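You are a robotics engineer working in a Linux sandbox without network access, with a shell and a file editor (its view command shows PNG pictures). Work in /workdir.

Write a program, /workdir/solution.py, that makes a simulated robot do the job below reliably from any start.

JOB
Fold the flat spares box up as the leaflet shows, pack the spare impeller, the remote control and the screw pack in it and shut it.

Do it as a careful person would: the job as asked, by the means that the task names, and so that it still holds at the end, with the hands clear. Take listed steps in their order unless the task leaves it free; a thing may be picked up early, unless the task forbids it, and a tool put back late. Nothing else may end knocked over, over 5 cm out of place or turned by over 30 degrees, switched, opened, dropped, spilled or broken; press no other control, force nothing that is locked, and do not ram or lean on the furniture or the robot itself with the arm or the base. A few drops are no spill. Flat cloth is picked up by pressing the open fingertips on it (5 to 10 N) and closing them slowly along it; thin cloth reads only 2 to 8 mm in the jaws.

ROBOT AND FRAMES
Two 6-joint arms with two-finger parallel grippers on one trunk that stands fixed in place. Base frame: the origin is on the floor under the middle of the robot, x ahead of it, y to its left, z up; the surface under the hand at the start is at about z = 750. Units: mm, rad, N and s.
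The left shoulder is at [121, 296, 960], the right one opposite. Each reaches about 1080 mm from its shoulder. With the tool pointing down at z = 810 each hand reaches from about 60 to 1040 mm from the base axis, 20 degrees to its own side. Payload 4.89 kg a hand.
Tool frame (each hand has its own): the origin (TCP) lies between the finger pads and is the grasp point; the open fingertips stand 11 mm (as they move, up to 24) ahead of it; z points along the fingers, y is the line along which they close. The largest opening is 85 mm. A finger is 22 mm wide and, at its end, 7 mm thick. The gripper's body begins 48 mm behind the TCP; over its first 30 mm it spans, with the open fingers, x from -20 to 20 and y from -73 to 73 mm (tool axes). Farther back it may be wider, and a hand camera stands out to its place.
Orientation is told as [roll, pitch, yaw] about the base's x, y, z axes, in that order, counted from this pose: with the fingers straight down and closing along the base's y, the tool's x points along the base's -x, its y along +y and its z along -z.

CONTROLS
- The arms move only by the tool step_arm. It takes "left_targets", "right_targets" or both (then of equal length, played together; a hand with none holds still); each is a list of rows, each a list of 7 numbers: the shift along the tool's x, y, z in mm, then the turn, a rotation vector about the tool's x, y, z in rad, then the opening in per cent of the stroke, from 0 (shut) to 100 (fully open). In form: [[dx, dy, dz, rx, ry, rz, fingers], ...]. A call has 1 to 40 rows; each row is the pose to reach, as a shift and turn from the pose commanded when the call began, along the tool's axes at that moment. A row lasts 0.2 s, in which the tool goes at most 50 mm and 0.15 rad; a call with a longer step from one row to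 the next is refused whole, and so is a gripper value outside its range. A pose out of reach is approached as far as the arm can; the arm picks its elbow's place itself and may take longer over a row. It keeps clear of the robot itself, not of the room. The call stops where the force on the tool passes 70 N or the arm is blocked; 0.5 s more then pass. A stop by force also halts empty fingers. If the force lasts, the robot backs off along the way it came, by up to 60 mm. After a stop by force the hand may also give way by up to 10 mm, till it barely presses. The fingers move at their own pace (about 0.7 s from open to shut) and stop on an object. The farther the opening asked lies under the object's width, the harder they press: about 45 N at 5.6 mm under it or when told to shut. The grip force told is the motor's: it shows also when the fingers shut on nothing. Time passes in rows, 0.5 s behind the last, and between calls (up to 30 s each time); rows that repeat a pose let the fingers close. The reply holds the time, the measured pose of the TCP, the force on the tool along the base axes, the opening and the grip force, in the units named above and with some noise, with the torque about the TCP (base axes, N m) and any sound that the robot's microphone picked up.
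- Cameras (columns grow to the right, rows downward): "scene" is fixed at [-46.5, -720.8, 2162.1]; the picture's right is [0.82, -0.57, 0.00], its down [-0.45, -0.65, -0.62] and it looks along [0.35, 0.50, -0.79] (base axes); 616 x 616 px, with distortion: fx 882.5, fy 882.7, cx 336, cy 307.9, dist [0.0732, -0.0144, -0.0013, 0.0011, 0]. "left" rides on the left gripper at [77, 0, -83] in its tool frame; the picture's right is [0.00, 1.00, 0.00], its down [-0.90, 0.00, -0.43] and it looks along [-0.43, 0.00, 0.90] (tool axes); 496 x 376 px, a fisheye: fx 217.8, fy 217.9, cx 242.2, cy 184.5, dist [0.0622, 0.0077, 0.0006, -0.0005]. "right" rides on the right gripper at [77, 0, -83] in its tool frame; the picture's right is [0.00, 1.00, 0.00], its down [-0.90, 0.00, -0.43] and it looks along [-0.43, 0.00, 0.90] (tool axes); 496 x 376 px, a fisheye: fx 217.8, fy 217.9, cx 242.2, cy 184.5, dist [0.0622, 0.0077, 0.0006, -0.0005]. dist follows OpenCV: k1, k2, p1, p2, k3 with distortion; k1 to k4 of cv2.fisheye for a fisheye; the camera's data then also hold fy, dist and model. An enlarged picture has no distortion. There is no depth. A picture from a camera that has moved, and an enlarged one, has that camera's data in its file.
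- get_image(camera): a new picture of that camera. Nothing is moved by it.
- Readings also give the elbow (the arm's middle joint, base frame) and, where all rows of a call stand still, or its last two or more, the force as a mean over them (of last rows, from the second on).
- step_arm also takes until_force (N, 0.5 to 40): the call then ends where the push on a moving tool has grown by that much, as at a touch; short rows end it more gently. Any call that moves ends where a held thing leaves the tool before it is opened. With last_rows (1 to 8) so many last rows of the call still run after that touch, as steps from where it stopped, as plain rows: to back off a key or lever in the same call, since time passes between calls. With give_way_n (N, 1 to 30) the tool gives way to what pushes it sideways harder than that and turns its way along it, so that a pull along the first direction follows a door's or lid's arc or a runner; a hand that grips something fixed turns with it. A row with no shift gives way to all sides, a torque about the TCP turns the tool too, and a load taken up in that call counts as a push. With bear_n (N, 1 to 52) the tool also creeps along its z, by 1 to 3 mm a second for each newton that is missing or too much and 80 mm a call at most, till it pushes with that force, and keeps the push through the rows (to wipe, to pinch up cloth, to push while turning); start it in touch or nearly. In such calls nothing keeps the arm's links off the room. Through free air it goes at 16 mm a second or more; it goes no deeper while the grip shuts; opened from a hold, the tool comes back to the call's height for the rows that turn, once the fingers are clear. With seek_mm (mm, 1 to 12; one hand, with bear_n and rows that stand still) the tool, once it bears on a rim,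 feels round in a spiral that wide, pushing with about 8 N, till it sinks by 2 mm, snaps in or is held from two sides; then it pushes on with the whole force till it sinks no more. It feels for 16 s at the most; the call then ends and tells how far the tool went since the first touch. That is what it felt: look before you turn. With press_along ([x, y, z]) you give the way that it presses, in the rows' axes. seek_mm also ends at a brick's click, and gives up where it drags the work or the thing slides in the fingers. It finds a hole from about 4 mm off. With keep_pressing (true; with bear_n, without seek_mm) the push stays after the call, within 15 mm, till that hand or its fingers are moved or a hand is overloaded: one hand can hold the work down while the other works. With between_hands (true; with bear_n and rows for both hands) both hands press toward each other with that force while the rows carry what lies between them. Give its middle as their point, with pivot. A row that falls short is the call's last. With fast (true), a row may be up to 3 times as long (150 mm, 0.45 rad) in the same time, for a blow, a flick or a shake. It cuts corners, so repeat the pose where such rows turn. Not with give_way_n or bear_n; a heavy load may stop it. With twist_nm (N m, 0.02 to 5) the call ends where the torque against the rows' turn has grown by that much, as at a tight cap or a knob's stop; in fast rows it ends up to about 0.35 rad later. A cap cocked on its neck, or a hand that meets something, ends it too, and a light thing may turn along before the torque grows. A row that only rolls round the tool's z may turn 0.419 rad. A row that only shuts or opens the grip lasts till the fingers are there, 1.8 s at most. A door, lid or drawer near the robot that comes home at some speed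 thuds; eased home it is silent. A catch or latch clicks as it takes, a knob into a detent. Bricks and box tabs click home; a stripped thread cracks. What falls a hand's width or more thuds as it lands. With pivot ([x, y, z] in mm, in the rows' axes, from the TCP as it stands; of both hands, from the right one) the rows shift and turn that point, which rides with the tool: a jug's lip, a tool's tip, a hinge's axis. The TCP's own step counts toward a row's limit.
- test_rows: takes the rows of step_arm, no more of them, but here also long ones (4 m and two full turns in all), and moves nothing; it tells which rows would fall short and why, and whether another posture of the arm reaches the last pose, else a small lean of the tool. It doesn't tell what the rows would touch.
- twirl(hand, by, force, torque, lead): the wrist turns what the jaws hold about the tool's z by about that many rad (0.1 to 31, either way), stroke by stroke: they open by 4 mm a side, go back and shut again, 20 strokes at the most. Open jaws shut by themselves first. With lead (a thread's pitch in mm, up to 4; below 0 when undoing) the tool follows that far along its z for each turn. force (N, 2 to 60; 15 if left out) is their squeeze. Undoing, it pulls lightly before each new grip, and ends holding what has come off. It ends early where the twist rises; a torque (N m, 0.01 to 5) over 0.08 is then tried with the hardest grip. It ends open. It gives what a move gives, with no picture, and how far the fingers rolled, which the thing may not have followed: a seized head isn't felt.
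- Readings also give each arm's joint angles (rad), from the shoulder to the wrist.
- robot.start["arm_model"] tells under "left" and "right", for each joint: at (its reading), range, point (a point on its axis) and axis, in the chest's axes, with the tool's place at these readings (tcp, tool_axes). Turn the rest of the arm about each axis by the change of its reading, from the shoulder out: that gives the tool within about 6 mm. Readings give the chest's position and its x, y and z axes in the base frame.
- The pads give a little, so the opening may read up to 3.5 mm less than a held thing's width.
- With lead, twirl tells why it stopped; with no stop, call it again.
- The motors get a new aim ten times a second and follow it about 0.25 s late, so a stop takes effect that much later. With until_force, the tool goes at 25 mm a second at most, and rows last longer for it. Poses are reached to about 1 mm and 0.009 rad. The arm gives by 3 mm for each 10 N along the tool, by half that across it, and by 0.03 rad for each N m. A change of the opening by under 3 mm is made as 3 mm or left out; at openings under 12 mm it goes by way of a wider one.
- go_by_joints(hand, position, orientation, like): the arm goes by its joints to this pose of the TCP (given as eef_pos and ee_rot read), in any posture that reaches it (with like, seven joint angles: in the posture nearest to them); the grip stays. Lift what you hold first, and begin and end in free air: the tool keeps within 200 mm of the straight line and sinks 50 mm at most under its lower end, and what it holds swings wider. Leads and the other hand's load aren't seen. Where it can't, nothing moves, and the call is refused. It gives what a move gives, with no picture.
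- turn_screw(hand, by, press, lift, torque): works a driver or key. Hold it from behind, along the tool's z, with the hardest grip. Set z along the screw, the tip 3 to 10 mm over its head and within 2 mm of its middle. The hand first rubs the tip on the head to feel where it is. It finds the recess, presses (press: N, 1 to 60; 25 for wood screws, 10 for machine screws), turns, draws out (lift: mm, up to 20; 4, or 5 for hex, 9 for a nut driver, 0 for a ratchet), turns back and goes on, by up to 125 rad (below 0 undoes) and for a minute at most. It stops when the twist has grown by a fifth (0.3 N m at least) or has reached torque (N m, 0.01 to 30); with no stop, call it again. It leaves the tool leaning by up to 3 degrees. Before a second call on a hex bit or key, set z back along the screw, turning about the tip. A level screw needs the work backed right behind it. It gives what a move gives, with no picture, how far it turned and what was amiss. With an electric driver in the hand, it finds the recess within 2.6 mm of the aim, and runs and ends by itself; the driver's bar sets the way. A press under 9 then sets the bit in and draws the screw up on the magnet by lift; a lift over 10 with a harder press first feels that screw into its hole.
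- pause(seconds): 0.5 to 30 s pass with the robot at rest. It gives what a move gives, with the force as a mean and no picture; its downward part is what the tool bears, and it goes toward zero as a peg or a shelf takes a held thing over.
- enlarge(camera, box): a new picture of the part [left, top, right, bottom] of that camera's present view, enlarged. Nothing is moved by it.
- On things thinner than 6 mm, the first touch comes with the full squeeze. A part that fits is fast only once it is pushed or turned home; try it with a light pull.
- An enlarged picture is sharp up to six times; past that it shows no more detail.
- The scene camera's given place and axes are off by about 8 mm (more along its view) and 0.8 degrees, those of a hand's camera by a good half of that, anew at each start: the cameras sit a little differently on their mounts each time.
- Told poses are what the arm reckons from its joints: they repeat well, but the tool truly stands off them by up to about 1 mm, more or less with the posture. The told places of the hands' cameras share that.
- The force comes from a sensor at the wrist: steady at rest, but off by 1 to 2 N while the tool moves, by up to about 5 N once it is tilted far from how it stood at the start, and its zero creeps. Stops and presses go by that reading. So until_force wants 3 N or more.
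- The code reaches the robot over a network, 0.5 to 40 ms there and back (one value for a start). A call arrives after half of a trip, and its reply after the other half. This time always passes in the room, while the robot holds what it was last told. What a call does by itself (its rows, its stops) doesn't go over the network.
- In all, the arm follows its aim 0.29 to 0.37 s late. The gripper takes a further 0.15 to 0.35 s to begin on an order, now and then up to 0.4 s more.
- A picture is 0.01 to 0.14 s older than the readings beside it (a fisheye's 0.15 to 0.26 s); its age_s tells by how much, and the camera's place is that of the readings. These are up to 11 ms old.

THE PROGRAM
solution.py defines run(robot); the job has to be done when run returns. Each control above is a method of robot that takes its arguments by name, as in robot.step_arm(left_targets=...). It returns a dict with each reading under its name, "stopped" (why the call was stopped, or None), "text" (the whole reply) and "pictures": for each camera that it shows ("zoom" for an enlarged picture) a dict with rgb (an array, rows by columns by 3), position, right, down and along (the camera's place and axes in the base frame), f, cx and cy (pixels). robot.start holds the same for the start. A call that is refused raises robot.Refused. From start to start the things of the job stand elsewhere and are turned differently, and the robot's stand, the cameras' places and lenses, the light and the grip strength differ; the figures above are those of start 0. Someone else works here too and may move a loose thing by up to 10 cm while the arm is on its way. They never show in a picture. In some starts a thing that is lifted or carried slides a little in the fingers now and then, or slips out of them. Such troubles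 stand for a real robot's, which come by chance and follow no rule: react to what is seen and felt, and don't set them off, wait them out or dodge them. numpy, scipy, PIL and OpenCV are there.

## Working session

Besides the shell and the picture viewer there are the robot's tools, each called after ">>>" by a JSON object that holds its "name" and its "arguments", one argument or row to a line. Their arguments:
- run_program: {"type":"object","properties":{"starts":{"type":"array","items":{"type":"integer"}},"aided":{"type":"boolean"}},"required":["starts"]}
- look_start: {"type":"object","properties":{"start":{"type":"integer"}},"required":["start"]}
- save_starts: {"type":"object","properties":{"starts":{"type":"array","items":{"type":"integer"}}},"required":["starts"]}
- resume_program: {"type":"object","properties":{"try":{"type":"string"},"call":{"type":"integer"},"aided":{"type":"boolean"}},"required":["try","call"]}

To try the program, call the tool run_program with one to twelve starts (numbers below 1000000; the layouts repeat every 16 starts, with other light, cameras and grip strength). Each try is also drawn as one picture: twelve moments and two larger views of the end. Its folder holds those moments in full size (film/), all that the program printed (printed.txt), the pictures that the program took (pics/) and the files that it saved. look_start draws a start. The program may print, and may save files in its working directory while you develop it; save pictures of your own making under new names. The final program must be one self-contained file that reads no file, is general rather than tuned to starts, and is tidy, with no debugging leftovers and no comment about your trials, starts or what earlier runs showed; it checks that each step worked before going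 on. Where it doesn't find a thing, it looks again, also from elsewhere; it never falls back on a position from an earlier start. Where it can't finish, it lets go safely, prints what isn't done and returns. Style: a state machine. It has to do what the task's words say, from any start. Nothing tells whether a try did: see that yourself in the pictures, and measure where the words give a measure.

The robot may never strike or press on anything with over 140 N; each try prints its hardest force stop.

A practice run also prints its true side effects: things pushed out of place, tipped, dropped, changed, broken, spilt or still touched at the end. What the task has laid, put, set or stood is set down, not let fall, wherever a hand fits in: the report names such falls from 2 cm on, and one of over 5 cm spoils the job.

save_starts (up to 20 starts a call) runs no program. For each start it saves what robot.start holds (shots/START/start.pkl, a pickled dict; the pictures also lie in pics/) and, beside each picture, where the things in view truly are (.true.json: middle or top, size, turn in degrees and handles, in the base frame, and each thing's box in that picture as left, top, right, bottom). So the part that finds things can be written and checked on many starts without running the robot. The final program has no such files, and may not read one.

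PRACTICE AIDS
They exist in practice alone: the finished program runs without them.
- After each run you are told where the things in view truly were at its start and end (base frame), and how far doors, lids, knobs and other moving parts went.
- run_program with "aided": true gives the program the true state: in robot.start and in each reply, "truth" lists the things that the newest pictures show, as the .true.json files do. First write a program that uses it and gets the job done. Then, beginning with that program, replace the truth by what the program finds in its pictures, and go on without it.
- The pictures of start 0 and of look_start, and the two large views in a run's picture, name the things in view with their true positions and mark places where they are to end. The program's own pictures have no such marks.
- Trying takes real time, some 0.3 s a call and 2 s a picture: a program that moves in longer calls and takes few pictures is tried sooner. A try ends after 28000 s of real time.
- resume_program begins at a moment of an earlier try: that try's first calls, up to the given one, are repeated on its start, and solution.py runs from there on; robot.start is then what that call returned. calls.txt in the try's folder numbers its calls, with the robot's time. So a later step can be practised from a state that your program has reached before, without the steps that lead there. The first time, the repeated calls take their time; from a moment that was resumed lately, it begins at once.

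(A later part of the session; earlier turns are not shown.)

```bash
cd /workdir && cat src/a_model.py
```

```text
"""Fold the flat spares box, pack the three spares in it and shut it.

The job is a state machine (class Job) that follows the leaflet. The hand cameras match a
hinged model of the card to its outline on the green table; that gives the box's place and
the angle of each fold, so that every state can check its work. One hand holds the card
down while the other creases it, well past the right angle because card springs back.

Units are mm, N, s and degrees. The box frame has its origin on the table under the middle
of the floor, y toward the lid and z up.
"""
import math
import re
from collections import Counter
from contextlib import suppress
from itertools import product
from typing import NamedTuple

import cv2
import numpy as np
from scipy import ndimage
from scipy.optimize import least_squares
from scipy.spatial.transform import Rotation

TABLE_Z = 750.0
UP = np.array([0.0, 0.0, 1.0])


class Trouble(Exception):
    """A step has not worked."""


class Slip(Trouble):
    """What the fingers held has left them."""


class Blocked(Trouble):
    """A thing can't be got hold of as it lies."""


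def sind(angle):
    return np.sin(np.radians(angle))


def cosd(angle):
    return np.cos(np.radians(angle))


def polar(angle):
    return np.array([cosd(angle), sind(angle)])


def spin(angle):
    """Matrix of a turn about the vertical."""
    c, s = polar(angle)
    return np.array([[c, -s, 0], [s, c, 0], [0, 0, 1]])


def tween(keys, steps):
    """So many even steps from each key to the next."""
    keys = np.array(keys, float)
    return [a + (b - a) * i / steps for a, b in zip(keys, keys[1:]) for i in range(1, steps + 1)]


# ---------------------------------------------------------------- the box

CARD = 3.0                      # thickness
CARD_COLOUR = (1.17, 1, 0.73)   # red, green and blue in proportion
HALF_X, HALF_Y = 101.5, 81.5    # floor, from its middle to the creases
WALL, WALL_TOP, INNER = 53.2, 6.6, 51.4
LID, FLAP, WING = 153.1, 44.2, 45.0
LID_X, EAR_Y = 97.0, 78.3
FLAP_Y = HALF_Y + WALL + LID
BLANK_MIDDLE = 68.0             # y of the middle of the flat blank
FREE_FLOOR = (-94, -66), (94, 76)   # corners of the part that the lid's flap and wings leave free
FAR, NEAR = -1, 1               # signs of x once the blank is lined up
SIDE_NAME = {FAR: 'left', NEAR: 'right'}


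def strip(y0, half0, y1, half1):
    return [(-half0, y0), (half0, y0), (half1, y1), (-half1, y1)]


def panel_table():
    """Per panel: its parent, a point of its crease, the way it points when flat, its outline."""
    panels = {
        'floor': (None, (0, 0), (0, 1), strip(-81.5, 101.5, 81.5, 101.5)),
        'front wall': ('floor', (0, -81.5), (0, -1), strip(-81.5, 102.7, -134.7, 102.7)),
        'wall top': ('front wall', (0, -134.7), (0, -1), strip(-134.7, 102.7, -141.3, 102.7)),
        'inner wall': ('wall top', (0, -141.3), (0, -1), strip(-141.3, 98.5, -194, 95.7)),
        'back wall': ('floor', (0, 81.5), (0, 1), strip(81.5, 101.5, 134.7, 101.5)),
        'lid': ('back wall', (0, 134.7), (0, 1), strip(134.7, 97, 287.8, 97)),
        'lid flap': ('lid', (0, 287.8), (0, 1), strip(287.8, 92, 332, 80.5)),
    }
    side = np.array([(101.5, -78.3), (154.7, -78.3), (154.7, 78.3), (101.5, 78.3)])
    ear = np.array([(104.5, 78.3), (152.7, 78.3), (152.7, 118), (142.5, 138), (104.5, 138)])
    wing = np.array([(97, 140.5), (107.5, 143), (115.5, 149), (125.5, 161.5), (134, 175),
                     (142, 190), (142, 263), (97, 281)])
    for sx, name in SIDE_NAME.items():
        panels[f'{name} side'] = ('floor', (sx * HALF_X, 0), (sx, 0), side * (sx, 1))
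        panels[f'{name} lid wing'] = ('lid', (sx * LID_X, 0), (sx, 0), wing * (sx, 1))
        for sy, end in ((-1, 'front'), (1, 'back')):
            panels[f'{name} {end} ear'] = (f'{name} side', (0, sy * EAR_Y), (0, sy), ear * (sx, sy))
    return panels


PANELS = panel_table()


class Box:
    """The box's place on the table and the angle of each crease."""

    def __init__(self, x, y, yaw, angles=()):
        self.place = np.array([x, y, yaw], float)
        self.angles = {**dict.fromkeys(PANELS, 0.0), **dict(angles)}
        self.origin, self.yaw, self.axes = np.array([x, y, TABLE_Z]), yaw, spin(yaw)

    def bent(self, angles):
        return Box(*self.place, {**self.angles, **angles})

    def moved(self, place):
        return Box(*place, self.angles)

    def point(self, x, y, z):
        return self.origin + self.axes @ (x, y, z)

    def way(self, x, y, z):
        return self.axes @ (x, y, z)

    def local(self, points):
        """Box coordinates of points given by x and y, or by x, y and z."""
        size = np.shape(points)[-1]
        return (points - self.origin[:size]) @ self.axes[:size, :size]

    def contains(self, place):
        return (np.abs(self.local(place[:2])) < (HALF_X, HALF_Y)).all()

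    def rectangle(self, low, high):
        """The closed outline on the table of a rectangle given by two corners."""
        return [self.point(x, y, 0)[:2] for x, y in (low, (high[0], low[1]), high, (low[0], high[1]), low)]

    def walls(self):
        """The standing walls and the open lid from above, as one ring."""
        return self.rectangle((-108, -84), (108, 300)) + self.rectangle((-103, -76), (103, 82))

    def stance(self, heading, lean_x=0.0, lean_y=0.0):
        """A hand's stance (see attitude), given for the lined-up box and turned along with it."""
        return np.array([heading + self.yaw - 180, *self.way(lean_x, lean_y, 0)[:2]])

    def pieces(self):
        """Per panel, the corners of both its faces in the base frame."""
        frames, pieces = {None: (self.axes, self.origin)}, []
        for name, (parent, crease, way, outline) in PANELS.items():
            axes, origin = frames[parent]
            if self.angles[name]:
                axis = np.array([way[1], -way[0], 0]) * math.radians(self.angles[name])
                turn, pivot = Rotation.from_rotvec(axis).as_matrix(), np.array([*crease, CARD / 2])
                axes, origin = axes @ turn, origin + axes @ (pivot - turn @ pivot)
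            frames[name] = axes, origin
            pieces.append(np.array([(x, y, z) for z in (0, CARD) for x, y in outline]) @ axes.T + origin)
        return pieces


# ---------------------------------------------------------------- the spares

class Grip(NamedTuple):
    """Where the fingers take a spare, in its own axes."""
    turn: float         # of the line along which they close
    width: float
    y: float = 0
    height: float = 6   # of their tips
    aside: float = 0    # how far their middle stands beside the place that they press


class Spare(NamedTuple):
    """A thing to pack. Its place is x, y and its turn."""
    name: str
    colours: dict       # how much each colour speaks for it
    pieces: list        # corners of its convex pieces
    symmetry: int       # the turn after which it looks the same
    grips: tuple        # the best first
    berth: tuple        # corners of its part of the box

    def placed(self, place):
        return [piece @ spin(place[2]).T + (*place[:2], TABLE_Z) for piece in self.pieces]

    def footprint(self, place):
        return [cv2.convexHull(np.float32(piece[:, :2]))[:, 0] for piece in self.placed(place)]


def block(x, y, z):
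    return np.array(list(product((-x / 2, x / 2), (-y / 2, y / 2), (0, z))))


HUB = np.array([(*15 * polar(angle), z) for angle in range(0, 360, 30) for z in (0, 20)])
BLADE = np.array([(10, 7.5, 15), (30.5, 29.5, 17.5), (40, 32, 15), (50.5, 21.5, 11), (54.5, 6.5, 8),
                  (51.5, -7.5, 5), (48, -13, 3.5), (37.5, -18, 1.5), (10.5, -8.5, 2.5)])
SPARES = (
    # The impeller is taken by its hub, with the fingers set off toward the low side of a blade.
    Spare('spare impeller', {'orange': 1.4}, [HUB] + [BLADE @ spin(angle).T for angle in (0, 120, 240)], 120,
          (Grip(1, 30, height=13, aside=6), Grip(181, 30, height=13, aside=-6)), ((-94, -45), (10, 66))),
    Spare('remote control', {'white': 1, 'blue': -1}, [block(36, 80, 17)], 180,
          (Grip(0, 36), Grip(0, 36, 24), Grip(0, 36, -24), Grip(90, 80)), ((10, 6), (90, 44))),
    Spare('screw pack', {'blue': 1.25, 'white': 0.3}, [block(38, 55, 20)], 180,
          (Grip(0, 38), Grip(90, 55)), ((12, -62), (85, -6))),
)
```

```bash
cd /workdir && cat src/b_vision.py src/c_robot.py
```

```text
# ---------------------------------------------------------------- seeing

class Grid:
    """Square cells on the table; rows run along y and columns along x."""

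    def __init__(self, low, high, cell):
        self.low, self.cell = np.array(low[:2], float), cell
        self.points = np.dstack(np.meshgrid(np.arange(low[0], high[0], cell), np.arange(low[1], high[1], cell)))
        self.shape = self.points.shape[:2]

    @classmethod
    def around(cls, point, radius, cell):
        return cls(np.subtract(point[:2], radius), np.add(point[:2], radius + cell / 2), cell)

    def fill(self, polygons):
        mask = np.zeros(self.shape, np.uint8)
        for polygon in polygons:
            cv2.fillPoly(mask, [np.int32(np.round((polygon - self.low) / self.cell * 16))], 1, shift=4)
        return mask

    def spacing(self, free):
        """Each cell's distance from the nearest that isn't free; below 0 within those."""
        return (ndimage.distance_transform_edt(free) - ndimage.distance_transform_edt(~free)) * self.cell

    def read(self, values, points):
        where = np.moveaxis((points[..., :2] - self.low) / self.cell, -1, 0)[::-1]
        return ndimage.map_coordinates(values, where, order=1, mode='nearest')


class View:
    """A hand camera's picture.

    mount is that camera's error, three shifts and three turns; gains undo its colour cast.
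    """

    def __init__(self, picture, mount, gains=1.0):
        self.data, self.mount = picture, mount
        self.told_axes = np.column_stack([picture[key] for key in ('right', 'down', 'along')])
        self.rgb = cv2.GaussianBlur(np.float32(picture['rgb'] * gains), (0, 0), 0.7)
        r, g, b = cv2.split(self.rgb)
        total, bright = r + g + b + 20, self.rgb.max(2)
        self.blue = (b > 1.14 * g) & (b - r > 0.12 * total)
        self.green = (g - r > 0.1 * total) & ~self.blue
        self.orange = (r > 1.42 * g) & (r - b > 0.3 * total)
        self.card = (r > g) & (r - b > 0.08 * total) & ~ndimage.binary_dilation(self.orange)
        self.white = (np.ptp(self.rgb, axis=2) < 0.22 * bright) & (bright > 70) & ~self.card

    @property
    def eye(self):
        return self.data['position'] + self.told_axes @ self.mount[:3]

    def pixels(self, points):
        axes = self.told_axes @ Rotation.from_rotvec(np.radians(self.mount[3:])).as_matrix()
        ray = (points - self.eye) @ axes
        aside = np.hypot(ray[..., 0], ray[..., 1]) + 1e-9
        angle = np.arctan2(aside, ray[..., 2])
        angle = angle * np.polyval([*self.data['dist'][::-1], 1], angle ** 2)
        focal, centre = (self.data['f'], self.data['fy']), (self.data['cx'], self.data['cy'])
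        return ray[..., :2] * (angle / aside)[..., None] * focal + centre

    @staticmethod
    def sample(image, pixels):
        return cv2.remap(np.float32(image), np.float32(pixels), None, cv2.INTER_LINEAR)

    def from_above(self, image, grid):
        """The image as it lies on the table."""
        return self.sample(image, self.pixels(np.dstack([grid.points, np.full(grid.shape, TABLE_Z)])))

    def shadow(self, points):
        """The places on the table that these points hide from the camera."""
        eye = self.eye
        drop = np.maximum(eye[2] - points[:, 2:], 10)
        return eye[:2] + (points[:, :2] - eye[:2]) * (eye[2] - TABLE_Z) / drop

    def shadows(self, pieces):
        return [cv2.convexHull(np.float32(self.shadow(piece)))[:, 0] for piece in pieces]

    def card_map(self, grid):
        return self.from_above(np.float32(self.card) - self.green, grid)


def white_balance(views, blank):
    """The gains for red, green and blue that give the flat blank its proper colour in these views."""
    spots = np.array([[blank.point(x, y, CARD) for x in range(-80, 81, 8)] for y in range(-170, 300, 8)])
    r, g, b = np.concatenate([view.sample(view.data['rgb'], view.pixels(spots)) for view in views]).reshape(-1, 3).T
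    brown = (g > 50) & (r > 0.9 * g) & (r > 1.1 * b)
    if brown.sum() < 100:
        raise Trouble('the flat box is not in sight')
    return CARD_COLOUR / np.median(np.array([r, g, b])[:, brown] / g[brown], axis=1)


def best_match(evidence, grid, view, pieces_at, around, turns, rim):
    """Best place (x, y, turn) of a thing in a map that is +1 on its colour and -1 off it.

    pieces_at gives its pieces for a place; they are drawn as the view would show them at
    the spot `around`. Also returns the score, 2 at the most.
    """
    best = None, -np.inf
    for turn in turns:
        shape = [shadow - around for shadow in view.shadows(pieces_at((*around, turn)))]
        radius = math.ceil((max(np.abs(polygon).max() for polygon in shape) + rim) / grid.cell)
        inside = Grid.around((0, 0), radius * grid.cell, grid.cell).fill(shape)
        ring = (cv2.distanceTransform(1 - inside, cv2.DIST_L2, 3) * grid.cell <= rim) & (inside == 0)
        scores = cv2.matchTemplate(np.pad(np.float32(evidence), radius),
                                   np.float32(inside / inside.sum() - ring / ring.sum()), cv2.TM_CCORR)
        _, score, _, (column, row) = cv2.minMaxLoc(scores)
        if score > best[1]:
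            best = np.array([*grid.points[row, column], turn]), score
    return best


def search_box(views, box, turns, radius):
    """Coarse place of the box, folded as it is, within a radius of where it is taken to be."""
    grid = Grid.around(box.origin, radius + 300, 4)
    evidence = np.clip(sum(view.card_map(grid) for view in views), -1, 1)
    place, _ = best_match(evidence, grid, views[0], lambda place: box.moved(place).pieces(),
                          box.origin[:2], box.yaw + np.array(turns), 16)
    return box.moved((*place[:2], place[2] % 360))


def find_spare(view, spare, region, least=1.3):
    """The spare's place (x, y, turn) within a grid, or None if nothing there scores the least asked."""
    image = sum(weight * getattr(view, colour) for colour, weight in spare.colours.items())
    image = image - 1.0 * (view.green | view.card)

    def match(grid, around, turns):
        return best_match(view.from_above(image, grid), grid, view, spare.placed, around[:2], turns, 7)

    place, _ = match(region, view.eye, range(0, spare.symmetry, 20))
    place, _ = match(Grid.around(place, 100, 1.5), place, range(0, spare.symmetry, 10))
    place, score = match(Grid.around(place, 100, 1), place, place[2] + 1.5 * np.arange(-6, 7))
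    return place if score > least else None


def footprints(view, spares, region):
    """The outlines of those spares that the view shows within a grid."""
    places = ((spare, find_spare(view, spare, region)) for spare in spares)
    return [shape for spare, place in places if place is not None for shape in spare.footprint(place)]


def clearance_from(polygons, centre):
    """A function that tells how far sets of points near the centre keep from these polygons."""
    grid = Grid.around(centre, 200, 1)
    free = grid.fill(polygons) == 0
    free[0, 0] = False
    spacing = grid.spacing(free)
    return lambda points: grid.read(spacing, points).min(-1)


def outline_points(view, box, margin):
    """Points of the box's outline, each as two corners and the share of the way between them."""
    corners = np.concatenate(box.pieces())
    flat = view.shadow(corners)
    ends = np.cumsum([0] + [2 * len(panel[3]) for panel in PANELS.values()])
    hulls = [a + cv2.convexHull(np.float32(flat[a:b]), returnPoints=False)[:, 0] for a, b in zip(ends, ends[1:])]
    rows = []
    for hull in hulls:
        for i, j in zip(hull, np.roll(hull, -1)):
            count = int(np.linalg.norm(corners[j] - corners[i]) / 4)
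            rows += [(i, j, k / count) for k in range(1, count)]
    first, second, share = (np.array(column) for column in zip(*rows))
    edge = flat[second] - flat[first]
    outward = edge[:, ::-1] * (1, -1) / (np.hypot(*edge.T)[:, None] + 1e-9)
    spots = flat[first] + edge * share[:, None]
    probes = spots + outward * np.array([0.5, margin / 2, margin])[:, None, None]
    hidden = np.zeros(len(spots), bool)
    for hull in hulls:
        sides = np.roll(flat[hull], -1, 0) - flat[hull]
        offset = probes[:, :, None] - flat[hull]
        hidden |= (sides[:, 0] * offset[..., 1] >= sides[:, 1] * offset[..., 0]).all(2).any(0)
    return first[~hidden], second[~hidden], share[~hidden, None]


class Outline:
    """The box's expected outline in one view, paired with the card's edge as found there."""

    def __init__(self, view, box, reach):
        self.view = view
        self.first, self.second, self.share = outline_points(view, box, reach + 4)
        corners = np.concatenate(box.pieces())
        pixels = self.expected(corners)
        along = self.expected(corners, 0.01) - pixels
        self.normals = along[:, ::-1] * (-1, 1) / (np.hypot(*along.T)[:, None] + 1e-9)
        offsets = np.arange(-reach - 4, reach + 4.1, 0.5)
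        scan = pixels[:, None] + self.normals[:, None] * offsets[:, None]
        green, card = view.sample(view.green, scan), view.sample(view.card, scan)
        level = view.sample(view.rgb[..., 1] - view.rgb[..., 0], scan)
        crossing = (card[:, :-16] + card[:, 3:-13] > 0.5) & (green[:, 13:-3] + green[:, 16:] > 0.5)
        slope = level[:, 10:-6] - level[:, 6:-10]
        rows, peak = np.arange(len(slope)), np.clip((slope * crossing).argmax(1), 1, slope.shape[1] - 2)
        before, top, after = (slope[rows, peak + k] for k in (-1, 0, 1))
        self.found = crossing[rows, peak] & (top >= np.maximum(before, after)) & (top > 0)
        shift = offsets[8 + peak] + 0.25 * (after - before) / np.maximum(2 * top - before - after, 1e-6)
        self.edge = pixels + self.normals * shift[:, None]
        self.clear = (np.maximum(green, card)[:, [0, -1]] > 0.5).all(1)

    def expected(self, corners, further=0.0):
        a, b = corners[self.first], corners[self.second]
        return self.view.pixels(a + (b - a) * (self.share + further))

    def misfit(self, corners):
        """Distances in pixels between the expected outline and the edge found."""
        return ((self.edge - self.expected(corners)) * self.normals).sum(1)[self.found]


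def fit_box(views, box, mounts=(), reaches=(8, 4, 2)):
    """Refine the box's place, its creased angles and the given camera mounts.

    Returns the box and the share of its outline in sight that agrees with the pictures.
    """
    creased = [name for name, angle in box.angles.items() if angle]
    prior = np.concatenate([box.place, [box.angles[name] for name in creased], np.zeros(6 * len(mounts))])
    spread = np.array([10, 10, 3] + [1.5] * len(creased) + [5, 5, 5, 0.5, 0.5, 0.5] * len(mounts))

    def adopt(values):
        for mount, part in zip(mounts, values[3 + len(creased):].reshape(-1, 6)):
            mount[:] = part
        return Box(*values[:3], zip(creased, values[3:]))

    def misfits(values):
        corners = np.concatenate(adopt(values).pieces())
        return np.concatenate([outline.misfit(corners) for outline in outlines])

    values = np.concatenate([prior[:3 + len(creased)], *mounts])
    for reach in reaches:
        outlines = [Outline(view, adopt(values), reach) for view in views]
        values = least_squares(lambda v: np.append(misfits(v), (v - prior) / spread), values,
                               loss='soft_l1', f_scale=reach / 4, max_nfev=8).x
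    in_sight = sum((outline.clear | outline.found).sum() for outline in outlines)
    agreement = (np.abs(misfits(values)) < 1.5).sum() / max(in_sight, 80)
    return adopt(values), agreement


def likeliest(view, box, guesses):
    """Of several guesses at some creases' angles, the one that covers the card seen best."""
    grid = Grid.around(box.point(0, BLANK_MIDDLE, 0), 450, 1.5)
    evidence = view.card_map(grid)
    return max(guesses, key=lambda guess: (evidence * grid.fill(view.shadows(box.bent(guess).pieces()))).sum())


class Room:
    """The table's edges and what stands on it: wherever no view shows green or the blank."""

    LEAFLET_SLOPE, LEAFLET_HEIGHT = 0.5, 280

    def __init__(self, views, blank):
        self.grid = grid = Grid((150, -760), (1500, 760), 4)
        xs, ys = grid.points[0, :, 0], grid.points[:, 0, 1]
        free = ndimage.binary_dilation(grid.fill([p[:len(p) // 2, :2] for p in blank.pieces()]), iterations=3)
        for view in views:
            free |= view.from_above(view.green, grid) > 0.6
        free = ndimage.binary_opening(free, np.ones((2, 2)))
        self.near = np.median(xs[free[np.abs(ys) < 300].argmax(1)])
        middle = free[:, (xs > self.near + 80) & (xs < self.near + 400)]
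        self.wall = np.median(ys[::-1][middle[::-1].argmax(0)])
        gaps = ~middle[::-1] & (ys[::-1, None] < -350)
        self.right = np.median(np.where(gaps.any(0), ys[::-1][gaps.argmax(0)], ys[0]))
        rows = (ys > self.right + 30) & (ys < self.wall - 30)
        bulky = ndimage.binary_opening(~free, np.ones((19, 19))) & (xs > self.near + 400)
        self.row_y, self.row_end = ys[rows], xs[bulky[rows].argmax(1)]
        self.far = self.row_end.max()
        self.spacing = grid.spacing(free | (xs < self.near + 100))
        self.top = Grid((self.near, self.right), (self.far, self.wall), 3)

    def clearance(self, beads):
        """Least distance of these balls from the side wall, the back wall and the leaflet."""
        x, y, z, radius = beads.T
        beside = np.abs(y[:, None] - self.row_y) < radius[:, None] + 4
        foot = np.where(beside, self.row_end, np.inf).min(1)
        leaflet = foot + self.LEAFLET_SLOPE * (z - TABLE_Z) - x - 1.1 * radius
        leaflet = np.maximum(leaflet, z - radius - TABLE_Z - self.LEAFLET_HEIGHT)
        return min(leaflet.min(), (self.far - x - radius).min(), (self.wall + 8 - y - radius).min())


# ---------------------------------------------------------------- moving

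FINGERS_DOWN = np.diag([-1.0, 1.0, -1.0])
STROKE = 85.0
FINGER_HALF = 11.0      # half a finger's width


def attitude(stance):
    """Tool axes for a stance: the heading of the hand's camera, the hand's lean toward x and y."""
    heading, lean_x, lean_y = stance
    lean = Rotation.from_rotvec(np.radians([-lean_y, lean_x, 0])).as_matrix()
    return lean @ spin(heading - 180) @ FINGERS_DOWN


def tip_ahead(gap):
    """How far the fingertips stand ahead of the TCP; they swing back as they open."""
    return 23.6 - 0.96 * (math.sqrt(57 ** 2 - 5.5 ** 2) - math.sqrt(57 ** 2 - (gap / 2 - 5.5) ** 2))


def padded(path, count):
    return (path + path[-1:] * count)[:count]


class Pose(NamedTuple):
    """The middle between the fingertips, the stance and the opening. None keeps what was."""
    tip: np.ndarray = None
    stance: np.ndarray = None
    gap: float = None

    def frame(self):
        axes = attitude(self.stance)
        return self.tip - axes[:, 2] * tip_ahead(self.gap), axes

    def raised(self, height):
        return self._replace(tip=self.tip + height * UP)


class Arm:
    """One arm's kinematics, and its bulk as balls."""

    JOINTS = [0, 1, 3, 4, 5, 6]     # the readings that belong to a joint

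    def __init__(self, model, chest):
        self.zero = np.array(model['at'])[self.JOINTS]
        self.points = np.array(model['point'], float)[self.JOINTS] + chest
        self.axes = np.array(model['axis'], float)[self.JOINTS]
        self.axes /= np.linalg.norm(self.axes, axis=1)[:, None]
        self.tcp = np.array(model['tcp'], float) + chest
        self.tool = Rotation.from_matrix(np.array(model['tool_axes']).T).as_matrix()

    def radius(self, points):
        """Distances of points from the axis about which the whole arm swings."""
        return np.linalg.norm(points[..., :2] - self.points[0, :2], axis=-1)

    def forward(self, joints):
        turn, shift, points, axes = np.eye(3), np.zeros(3), [], []
        turns = Rotation.from_rotvec(self.axes * (joints - self.zero)[:, None]).as_matrix()
        for point, axis, own in zip(self.points, self.axes, turns):
            points.append(turn @ point + shift)
            axes.append(turn @ axis)
            shift, turn = shift + turn @ (point - own @ point), turn @ own
        return np.array(points), np.array(axes), turn @ self.tcp + shift, turn @ self.tool

    def solve(self, joints, pose):
        """The joint angles for a pose, starting from those given, or None if it is out of reach."""
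        goal, goal_axes = pose.frame()
        for _ in range(30):
            points, axes, tcp, tool = self.forward(joints)
            error = np.append(goal - tcp, 300 * Rotation.from_matrix(goal_axes @ tool.T).as_rotvec())
            if np.linalg.norm(error) < 0.5:
                return joints if joints[2] > 0.3 and abs(joints[5]) < 3.03 else None
            jacobian = np.vstack([np.cross(axes, tcp - points).T, 300 * axes.T])
            step = np.linalg.solve(jacobian.T @ jacobian + 25 * np.eye(6), jacobian.T @ error)
            joints = joints + step * min(1, 0.3 / np.abs(step).max())
        return None

    def beads(self, joints, gap):
        """Rows of x, y, z and radius."""
        def unit(vector):
            return vector / np.linalg.norm(vector)

        p, _, tcp, tool = self.forward(joints)
        x, y, z = tool.T
        wrist, elbow = tcp - 242 * z, p[2] + 138 * unit(p[1] - p[0])
        links, knuckles, pad = y * (45 + gap / 8), y * (12 + gap / 2), y * (3 + gap / 2)
        rods = [(p[1], elbow, 55), (elbow, p[2], 62), (p[2], p[3], 45),
                (p[3] - 15 * unit(p[4] - p[3]), p[4], 45), (p[4] - 15 * unit(wrist - p[4]), wrist, 45),
                (wrist - 15 * z, tcp - 125 * z, 43),
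                (tcp - 120 * z + 30 * x, tcp - 99 * z + 80 * x, 22),
                (tcp - 112 * z - 42 * x, tcp - 92 * z - 42 * x, 18),
                (tcp - 70 * z - links, tcp - 70 * z + links, 24),
                (tcp - 30 * z - knuckles, tcp - 30 * z + knuckles, 19),
                (tcp - 20 * z + pad, tcp + 8 * z + pad, 12), (tcp - 20 * z - pad, tcp + 8 * z - pad, 12)]
        return np.concatenate([np.linspace((*a, radius), (*b, radius), 12) for a, b, radius in rods])


class Hand:
    """One hand and the pose that it was last sent to."""

    def __init__(self, rig, name, lowest_heading):
        self.rig, self.name, self.lowest_heading = rig, name, lowest_heading
        self.arm = Arm(rig.reply['arm_model'][name], np.array(rig.reply['chest position'], float))
        self.mount, self.gains = np.zeros(6), np.ones(3)
        self.pose = Pose(gap=min(STROKE, self.reading('opening')))
        self.sync()

    def reading(self, key):
        return np.array(self.rig.reply[f'{self.name}_{key}'], float)

    @property
    def force(self):
        return self.reading('force')

    @property
    def joints(self):
        return self.reading('joint angles')[Arm.JOINTS]

    def measured(self):
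        axes = Rotation.from_euler('xyz', self.reading('ee_rot')).as_matrix() @ FINGERS_DOWN
        back = -axes[:, 2]
        lean = back[:2] * math.degrees(math.acos(min(1, back[2]))) / max(1e-9, math.hypot(*back[:2]))
        upright = Rotation.from_rotvec(np.radians([-lean[1], lean[0], 0])).as_matrix().T @ axes[:, 0]
        heading = (math.degrees(math.atan2(upright[1], upright[0])) - self.lowest_heading) % 360 + self.lowest_heading
        return Pose(self.reading('eef_pos') - back * tip_ahead(self.pose.gap), np.array([heading, *lean]), self.pose.gap)

    def sync(self):
        """Take the pose measured as the one commanded, as the robot does after a stop."""
        self.pose = self.measured()

    def path(self, *ways, speed=40, turn=7, dwell=0):
        """One pose for each row: straight from way point to way point, then standing still."""
        now, rows = self.pose, []
        for way in ways:
            way = way if isinstance(way, Pose) else Pose(way)
            goal = Pose(*(old if new is None else np.array(new, float) for old, new in zip(now, way)))
            length = max(np.linalg.norm(goal.tip - now.tip) / speed, np.linalg.norm(goal.stance - now.stance) / turn)
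            count = max(1, math.ceil(length - 1e-6))
            rows += [Pose(*(a + (b - a) * i / count for a, b in zip(now, goal))) for i in range(1, count + 1)]
            now = goal
        return rows + [now] * dwell

    def go(self, *ways, **pace):
        self.rig.play({self: self.path(*ways, **pace)})

    def touch(self, *ways, force=3, speed=2):
        """Move until the hand meets something; tells whether it did."""
        return not self.rig.play({self: self.path(*ways, speed=speed)}, until_force=force)

    def press(self, force):
        """Bear straight down, and go on doing so while the other hand works."""
        down = attitude(self.pose.stance).T @ -UP
        self.rig.play({self: self.path(dwell=2)}, bear_n=force, keep_pressing=True, press_along=down.tolist())

    @property
    def gripping(self):
        return self.reading('finger_force') > 8 and self.reading('opening') > 8

    def grip(self, width):
        """Close the fingers just enough to hold a thing of about that width."""
        for gap in np.arange(width - 2.5, width - 22, -3.5):
            self.go(Pose(gap=gap), dwell=6)
            if self.gripping:
                return
        raise Blocked('the fingers close on nothing')

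    def let_up(self, shift=110 * UP):
        self.go(self.pose.tip + shift)
        self.sync()

    def look(self):
        self.rig.pause(0.5)
        self.sync()
        return View(self.rig.robot.get_image(camera=self.name)['pictures'][self.name], self.mount, self.gains)


class Rig:
    """Both hands. Each move is first checked against the other arm and the room."""

    def __init__(self, robot):
        self.robot, self.reply, self.room, self.clicks = robot, robot.start, None, 0
        self.left, self.right = Hand(self, 'left', -50), Hand(self, 'right', 35)

    def pause(self, seconds):
        self.reply = self.robot.pause(seconds=seconds)

    def clearances(self, beads):
        a, b = beads.values()
        apart = np.linalg.norm(a[:, None, :3] - b[:, :3], axis=2) - a[:, None, 3] - b[:, 3]
        return np.array([apart.min(), *(self.room.clearance(own) if self.room else np.inf for own in (a, b))])

    def objection(self, paths, apart=3):
        """Why the hands can't follow these paths, or None."""
        joints = {hand: hand.joints for hand in (self.left, self.right)}
        beads = {hand: hand.arm.beads(joints[hand], hand.pose.gap) for hand in joints}
        least = np.minimum(self.clearances(beads) - 2, (apart, 3, 3))
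        for i in range(max(map(len, paths.values()))):
            for hand, path in paths.items():
                pose = path[min(i, len(path) - 1)]
                joints[hand] = hand.arm.solve(joints[hand], pose)
                if joints[hand] is None:
                    return f'a place is out of the {hand.name} hand\'s reach'
                beads[hand] = hand.arm.beads(joints[hand], pose.gap)
            if (self.clearances(beads) < least).any():
                return 'an arm would come too near the other, a wall or the leaflet'
        return None

    def play(self, paths, **options):
        """Run the paths together. Tells whether they ran to their end, or met the touch asked for."""
        objection = self.objection(paths)
        if objection:
            raise Trouble(objection)
        count = max(map(len, paths.values()))
        paths = {hand: padded(path, count) for hand, path in paths.items()}
        size = math.ceil(count / math.ceil(count / 40))
        for first in range(0, count, size):
            squeezing = [hand.name for hand in (self.left, self.right) if hand.reading('finger_force') > 8]
            stopped = self.step({hand: path[first:first + size] for hand, path in paths.items()}, options)
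            if not stopped:
                continue
            if 'as was asked' in stopped:
                return False
            if 'left the tool' not in stopped:
                raise Trouble(stopped)
            if any(f'{name} hand' in stopped for name in squeezing):
                raise Slip('what the fingers held has slipped out')
            # Open fingers that touch card on both sides count as holding it; nothing is lost then.
            row = re.search(r'row (\d+)', stopped)
            rest = min(first + (int(row[1]) if row else size), count - 1)
            return self.play({hand: hand.path(*path[rest:]) for hand, path in paths.items()}, **options)
        return True

    def step(self, paths, options):
        """One call of the robot. Returns why it was stopped, or None."""
        targets = {f'{hand.name}_targets': self.rows(hand.pose, path) for hand, path in paths.items()}
        try:
            self.reply = self.robot.step_arm(**targets, **options)
        except self.robot.Refused as refusal:
            raise Trouble(f'a move was refused: {refusal}') from refusal
        stopped, text = self.reply['stopped'], self.reply['text']
        self.clicks += text.count('click')
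        for hand, path in paths.items():
            hand.pose = path[-1]
            if stopped or 'bear_n' in options:
                hand.sync()
        if 'out of reach' in text and any(math.dist(hand.measured().tip, hand.pose.tip) > 8 for hand in paths):
            raise Trouble('a hand has fallen short of its aim')
        return stopped

    @staticmethod
    def rows(start, poses):
        origin, axes = start.frame()
        rows = []
        for pose in poses:
            tcp, tool = pose.frame()
            turn = Rotation.from_matrix(axes.T @ tool).as_rotvec()
            rows.append([*((tcp - origin) @ axes).tolist(), *turn.tolist(), min(100.0, float(pose.gap) * 100 / STROKE)])
        return rows
```

```bash
cd /workdir && sed -n 1,300p src/d_job.py
```

```text
# ---------------------------------------------------------------- ways of the hands

HOLD_FORCE = 28
ASKEW = 0.6         # score that does for a spare known to be there, though tilted or half hidden
OVER_SPARES = 30    # mm that a spare is lifted to pass over the others
OVER_WALL = 68      # and to pass over the box's wall
RELEASE = 7         # mm that the fingers open beyond a spare's width to let it go
SLIDE_DEPTH = 1.1   # mm that a sliding fingertip is aimed under the table: less and it climbs, more and it judders
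PINCH = 7.8         # mm that a fingertip is set past a card edge to lift it by friction, about 18 N


def on_blank(places, x, y):
    """Where a point of the flat blank lies when the blank's middle is at these places."""
    c, s = polar(places[..., 2])
    return places[..., :2] + np.stack([c * x - s * (y - BLANK_MIDDLE), s * x + c * (y - BLANK_MIDDLE)], -1)


class Nook(NamedTuple):
    """A shut hand in the nook behind an ear of the flat blank, turned by quarters against it."""
    hand: Hand
    sx: int
    sy: int
    quarters: int

    def spot(self, place, outward=0):
        spots = ((131, 146), (134, 150.3)) if self.sy > 0 else ((114.2, 145.5), (110.2, 149.5))
        return on_blank(place, *np.add(spots[self.quarters % 2], outward * polar(27)) * (self.sx, self.sy))

    def radius(self, place, outward=0):
        return self.hand.arm.radius(self.spot(place, outward))

    def lean(self, place, outward=0):
        """Far out, the hand leans straight over the blank, so that the edge that pushes is its lowest."""
        return np.clip((self.radius(place, outward) - 897) / 4, 0, 20)

    def strain(self, place):
        """A leaning fingertip tends to climb the card, and one close to the arm's base to judder."""
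        strain = 60 * self.lean(place) + np.interp(self.radius(place), [415, 450, 540], [500, 180, 0], left=np.inf)
        return np.where(self.spot(place)[..., 0] > self.hand.rig.room.near + 22, strain, np.inf)

    def pose(self, place, outward=0, height=0):
        stance = np.array([place[2] + 90 * self.quarters, *(-self.sx * self.lean(place, outward) * polar(place[2]))])
        z = TABLE_Z + height + shut_fingers_extent(stance, -UP)
        return Pose(np.append(self.spot(place, outward), z), stance, 0)

    def height(self, place):
        return self.hand.measured().tip[2] - self.pose(place).tip[2]


class Edge:
    """The free edge of a panel that lies flat, worked with the pad of the outer finger.

    Places are given by u, the distance out from the crease, and by their height.
    """

    def __init__(self, job, hand, crease, outward, length, heading, gap):
        self.hand, self.box, self.length, self.gap = hand, job.box, length, gap
        self.crease, self.outward = np.array([*crease, 0.0]), np.array([*outward, 0.0])
        self.stance = self.box.stance(heading, *(6.5 * self.outward[:2]))
        closing = attitude(self.stance)[:, 1]
        self.to_middle = -closing * np.sign(closing @ self.box.way(*self.outward)) * gap / 2
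        self.felt_u, self.felt_z = 0.0, 0.9

    def at(self, u, z):
        spot = self.crease + self.outward * (u + self.felt_u) + UP * (z + self.felt_z)
        return Pose(self.box.point(*spot) + self.to_middle, self.stance, self.gap)

    def crack(self, angle):
        """Lift the edge off the table far enough for the crease to yield; end with the finger before it."""
        hand, length = self.hand, self.length
        hand.go(self.at(length + 8, 100), self.at(length + 8, 8))
        if not hand.touch(self.at(length + 8, -6)):
            raise Trouble('the table was not felt')
        self.felt_z = self.box.local(hand.measured().tip - self.to_middle)[2]
        if abs(self.felt_z) > 3:
            raise Trouble('something lies beside the panel')
        free = hand.force
        hand.go(self.at(length + 8, -SLIDE_DEPTH), self.at(length - 6, -SLIDE_DEPTH), self.at(length - 6, -0.8), speed=3)
        self.felt_u = np.clip((hand.force - free) @ self.box.way(*self.outward) / 2.3 - 6, -6, 4)

        def arc(a):
            return self.at((length - PINCH) * cosd(a) + 1.5 * sind(a), (length - 0.7 * PINCH) * sind(a) - 0.8)

        hand.go(arc(0), dwell=1)
        hand.go(*map(arc, np.arange(3, angle + 1, 3)), dwell=4)
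        hand.go(*map(arc, np.arange(angle, 16, -8)), self.at(length + 5, 10), self.at(length + 5, 0.5), speed=10)

    def behind(self, angle):
        """The finger behind the panel, 10 mm short of its edge."""
        if angle <= 90:
            u = self.length * cosd(angle) + 1.5 * sind(angle) - np.interp(angle, [12, 35, 60], [5, 4, 0])
            return self.at(u, max(0.5, self.length * sind(angle) - 10))
        radius = self.length - 11
        return self.at(radius * cosd(angle) + 1.5 * sind(angle), 1 + radius * sind(angle) - 1.5 * cosd(angle))

    def fold(self, now, over, seconds):
        """Bend the panel from the angle it has now to `over`, and keep it there while the crease sets."""
        hand = self.hand
        if now < 30:
            self.crack(33)
            hand.go(self.behind(12), speed=4, dwell=1)
            hand.go(*map(self.behind, np.linspace(15, 45, 11)))
            first = 49
        else:
            first = min(now - 15, 60)
            hand.go(self.behind(first).raised(70), self.behind(first))
        hand.go(*map(self.behind, np.linspace(first, over, 20)))
        hand.rig.pause(seconds)
        back = max(45, 0.67 * over - 20)
        clear = self.length * cosd(back) + 14
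        hand.go(*map(self.behind, np.linspace(over, back, 5)), self.at(clear, self.length - 8), self.at(clear, 110))


class Grasp(NamedTuple):
    """One of a spare's grips, the spare's turn, and the hand's lean across and along the closing line."""
    grip: Grip
    turn: float
    pitch: float
    roll: float

    @property
    def heading(self):
        return self.turn + self.grip.turn - 90

    @property
    def fits_box(self):
        return math.hypot(self.pitch, self.roll) < 15 and self.grip.width < 60

    def pose(self, place):
        gap = min(STROKE, self.grip.width + 16)
        stance = np.array([self.heading, *(self.pitch * polar(self.heading) + self.roll * polar(self.heading - 90))])
        height = max(self.grip.height, 2.5 + FINGER_HALF * sind(abs(self.pitch)) + gap / 2 * sind(abs(self.roll)))
        touch = np.array([*place[:2], TABLE_Z]) + spin(self.turn) @ (0, self.grip.y, 13)
        across, _, along = attitude(stance).T
        return Pose(touch + along * (height - 13) / along[2] + across * self.grip.aside, stance, gap)


def finger_points(pose, length):
    """Points (x, y) that cover the open fingers up to that far from their tips."""
    offsets = [(x, side * (pose.gap / 2 + out), -back) for side in (-1, 1) for x in (-11, 0, 11)
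               for out, back in ((0, 0), (7, 0), (14, 10), (21, 40), (29, 49)) if back <= length]
    return (pose.tip + np.array(offsets) @ attitude(pose.stance).T)[:, :2]


def overhang(points, corners):
    """How far sets of points stand out of a rectangle, along x and along y. Below 0 they are inside."""
    return np.maximum(corners[0] - points, points - corners[1]).max(-2)


def on_inner_wall(front, curl, radius):
    """y and z on the inner wall's outer face, with the front wall raised and its end curled by so much."""
    point = np.array([-HALF_Y, CARD / 2])
    for length, angle in ((WALL, front), (WALL_TOP, front + curl / 2), (radius, front + curl)):
        point = point + length * polar(180 - angle)
    return point + CARD / 2 * polar(270 - angle)


def on_lid(back, lid, radius):
    """y and z on the lid's outer face, for these angles of the back wall's and the lid's crease."""
    return (HALF_Y, CARD / 2) + WALL * polar(back) + radius * polar(back + lid) + CARD / 2 * polar(back + lid - 90)


def shut_fingers_extent(stance, way):
    """How far the ends of the shut fingers stand out from their middle in that direction."""
    corners = [(sx * x, sy * y, -z) for x, y, z in ((11, 7, 0), (7, 12.5, 6.5)) for sx in (1, -1) for sy in (1, -1)]
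    return (np.array(corners) @ attitude(stance).T @ way).max()


def sweep(name, angles, others=()):
    return [{name: angle, **dict(others)} for angle in angles]


# ---------------------------------------------------------------- the job

class Job:
    """The state machine. A state looks at what there is to do, does it and checks the result.

    A state that fails raises Trouble; the hands then withdraw and the state is entered anew.
    """

    ATTEMPTS = 5
    LINING_UP = 1       # the state to go back to while the box is still flat

    def __init__(self, robot):
        self.rig = Rig(robot)
        self.left, self.right = self.rig.left, self.rig.right
        self.box = None
        self.holder = None              # the hand that presses the box down, and the name of its spot
        self.spares = list(SPARES)      # those still to pack
        self.packed = []                # footprints of the others
        self.dropped = {}               # by a spare's name, where it has left the fingers
        self.states = [
            ('finding the flat box', self.survey),
            ('lining the flat box up', self.line_up),
            ('the side walls', self.fold_sides),
            ('the front ears', self.fold_front_ears),
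            ('the front wall', self.raise_front_wall),
            ('locking the inner wall', self.lock_inner_wall),
            ('the back ears', self.fold_back_ears),
            ('the lid flap', self.fold_flap),
            ('the lid wings', self.fold_wings),
            ('the back wall', self.raise_back_wall),
            ('packing one spare', self.pack),
            ('packing a second spare', self.pack),
            ('packing the third spare', self.pack),
            ('shutting the lid', self.shut),
        ]

    def run(self):
        state, failures = 0, Counter()
        while state < len(self.states):
            name, step = self.states[state]
            try:
                step()
                state += 1
            except Trouble as trouble:
                print(f'{name}: {trouble}')
                failures[name] += 1
                self.withdraw()
                if failures[name] == self.ATTEMPTS:
                    print('Not done:', ', '.join(name for name, _ in self.states[state:]))
                    return
                if self.box and self.find_box() and max(self.box.angles.values()) < 10:
                    state = self.LINING_UP
        self.withdraw()
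        print('The box is folded, packed and shut.')

    # -- shared moves

    def withdraw(self):
        """Take both hands up and to their own sides. One may have to wait for the other."""
        self.holder = None
        for hand in (self.left, self.right, self.left):
            with suppress(Trouble):
                self.rise(hand)
        for hand, y in ((self.left, 230), (self.right, -330), (self.left, 230)):
            with suppress(Trouble):
                hand.go(Pose((620, y, 1020), (180, 0, 0), 0))

    @staticmethod
    def rise(hand):
        hand.sync()
        height = hand.pose.tip[2] - TABLE_Z
        if height < 130:
            hand.let_up(-attitude(hand.pose.stance)[:, 2] * 30)
            hand.let_up(UP * (130 - height))

    def hold(self, hand, name, spot, stance):
        """Press the box onto the table at a spot, and leave the hand pressing."""
        if self.holder and self.holder[1] == name:
            return
        self.release()
        target = self.box.point(*spot)
        hand.go(Pose(target + UP * max(50, 110 - spot[2]), stance, 0))
        hand.sync()
        hand.go(Pose(target + UP * 12, stance))
        if not hand.touch(target - 8 * UP) or abs(hand.measured().tip[2] - target[2]) > 9:
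            raise Trouble('the box is not where it was seen')
        hand.press(HOLD_FORCE)
        self.holder = hand, name

    def hold_floor_back(self):
        self.hold(self.right, 'floor back', (0, 45, 6), self.box.stance(180, 0, 35))

    def hold_wall_top(self):
        spot = (0, -79.5 + FINGER_HALF * cosd(45), 56 + FINGER_HALF * sind(45))
        self.hold(self.left, 'wall top', spot, self.box.stance(90, 0, -45))

    def release(self):
        if self.holder:
            (hand, _), self.holder = self.holder, None
            hand.let_up()

    def inspect(self, hand, spot, heading=180, guesses=({},)):
        """Look at the box from a spot over it, choose among guesses at its angles and refine them."""
        for shift in ((0, 0, 0), (-25, 0, 45)):
            hand.go(Pose(self.box.point(*np.add(spot, shift)), self.box.stance(heading), 0))
            view = hand.look()
            box, agreement = fit_box([view], self.box.bent(likeliest(view, self.box, guesses)))
            if agreement < 0.85:
                box = search_box([view], box, range(-45, 46, 3), 120)
                box, agreement = fit_box([view], box.bent(likeliest(view, box, guesses)))
            if agreement >= 0.85:
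                moved, self.box = np.linalg.norm(box.origin - self.box.origin), box
                if self.holder and moved > 12:
                    raise Trouble('the box has moved under the hand that holds it')
                return view
        raise Trouble('the box does not look as expected')

    def find_box(self):
        """Search for the box with both cameras from where they are. Tells whether it is seen clearly."""
        views = [hand.look() for hand in (self.left, self.right)]
        box, agreement = fit_box(views, self.box)
        for chosen in (views, views[:1], views[1:]):
            if agreement < 0.9:
                found = fit_box(views, search_box(chosen, self.box, range(0, 360, 4), 300))
                box, agreement = max((box, agreement), found, key=lambda fit: fit[1])
        if agreement > 0.7:
            self.box = box
        return agreement > 0.85
```

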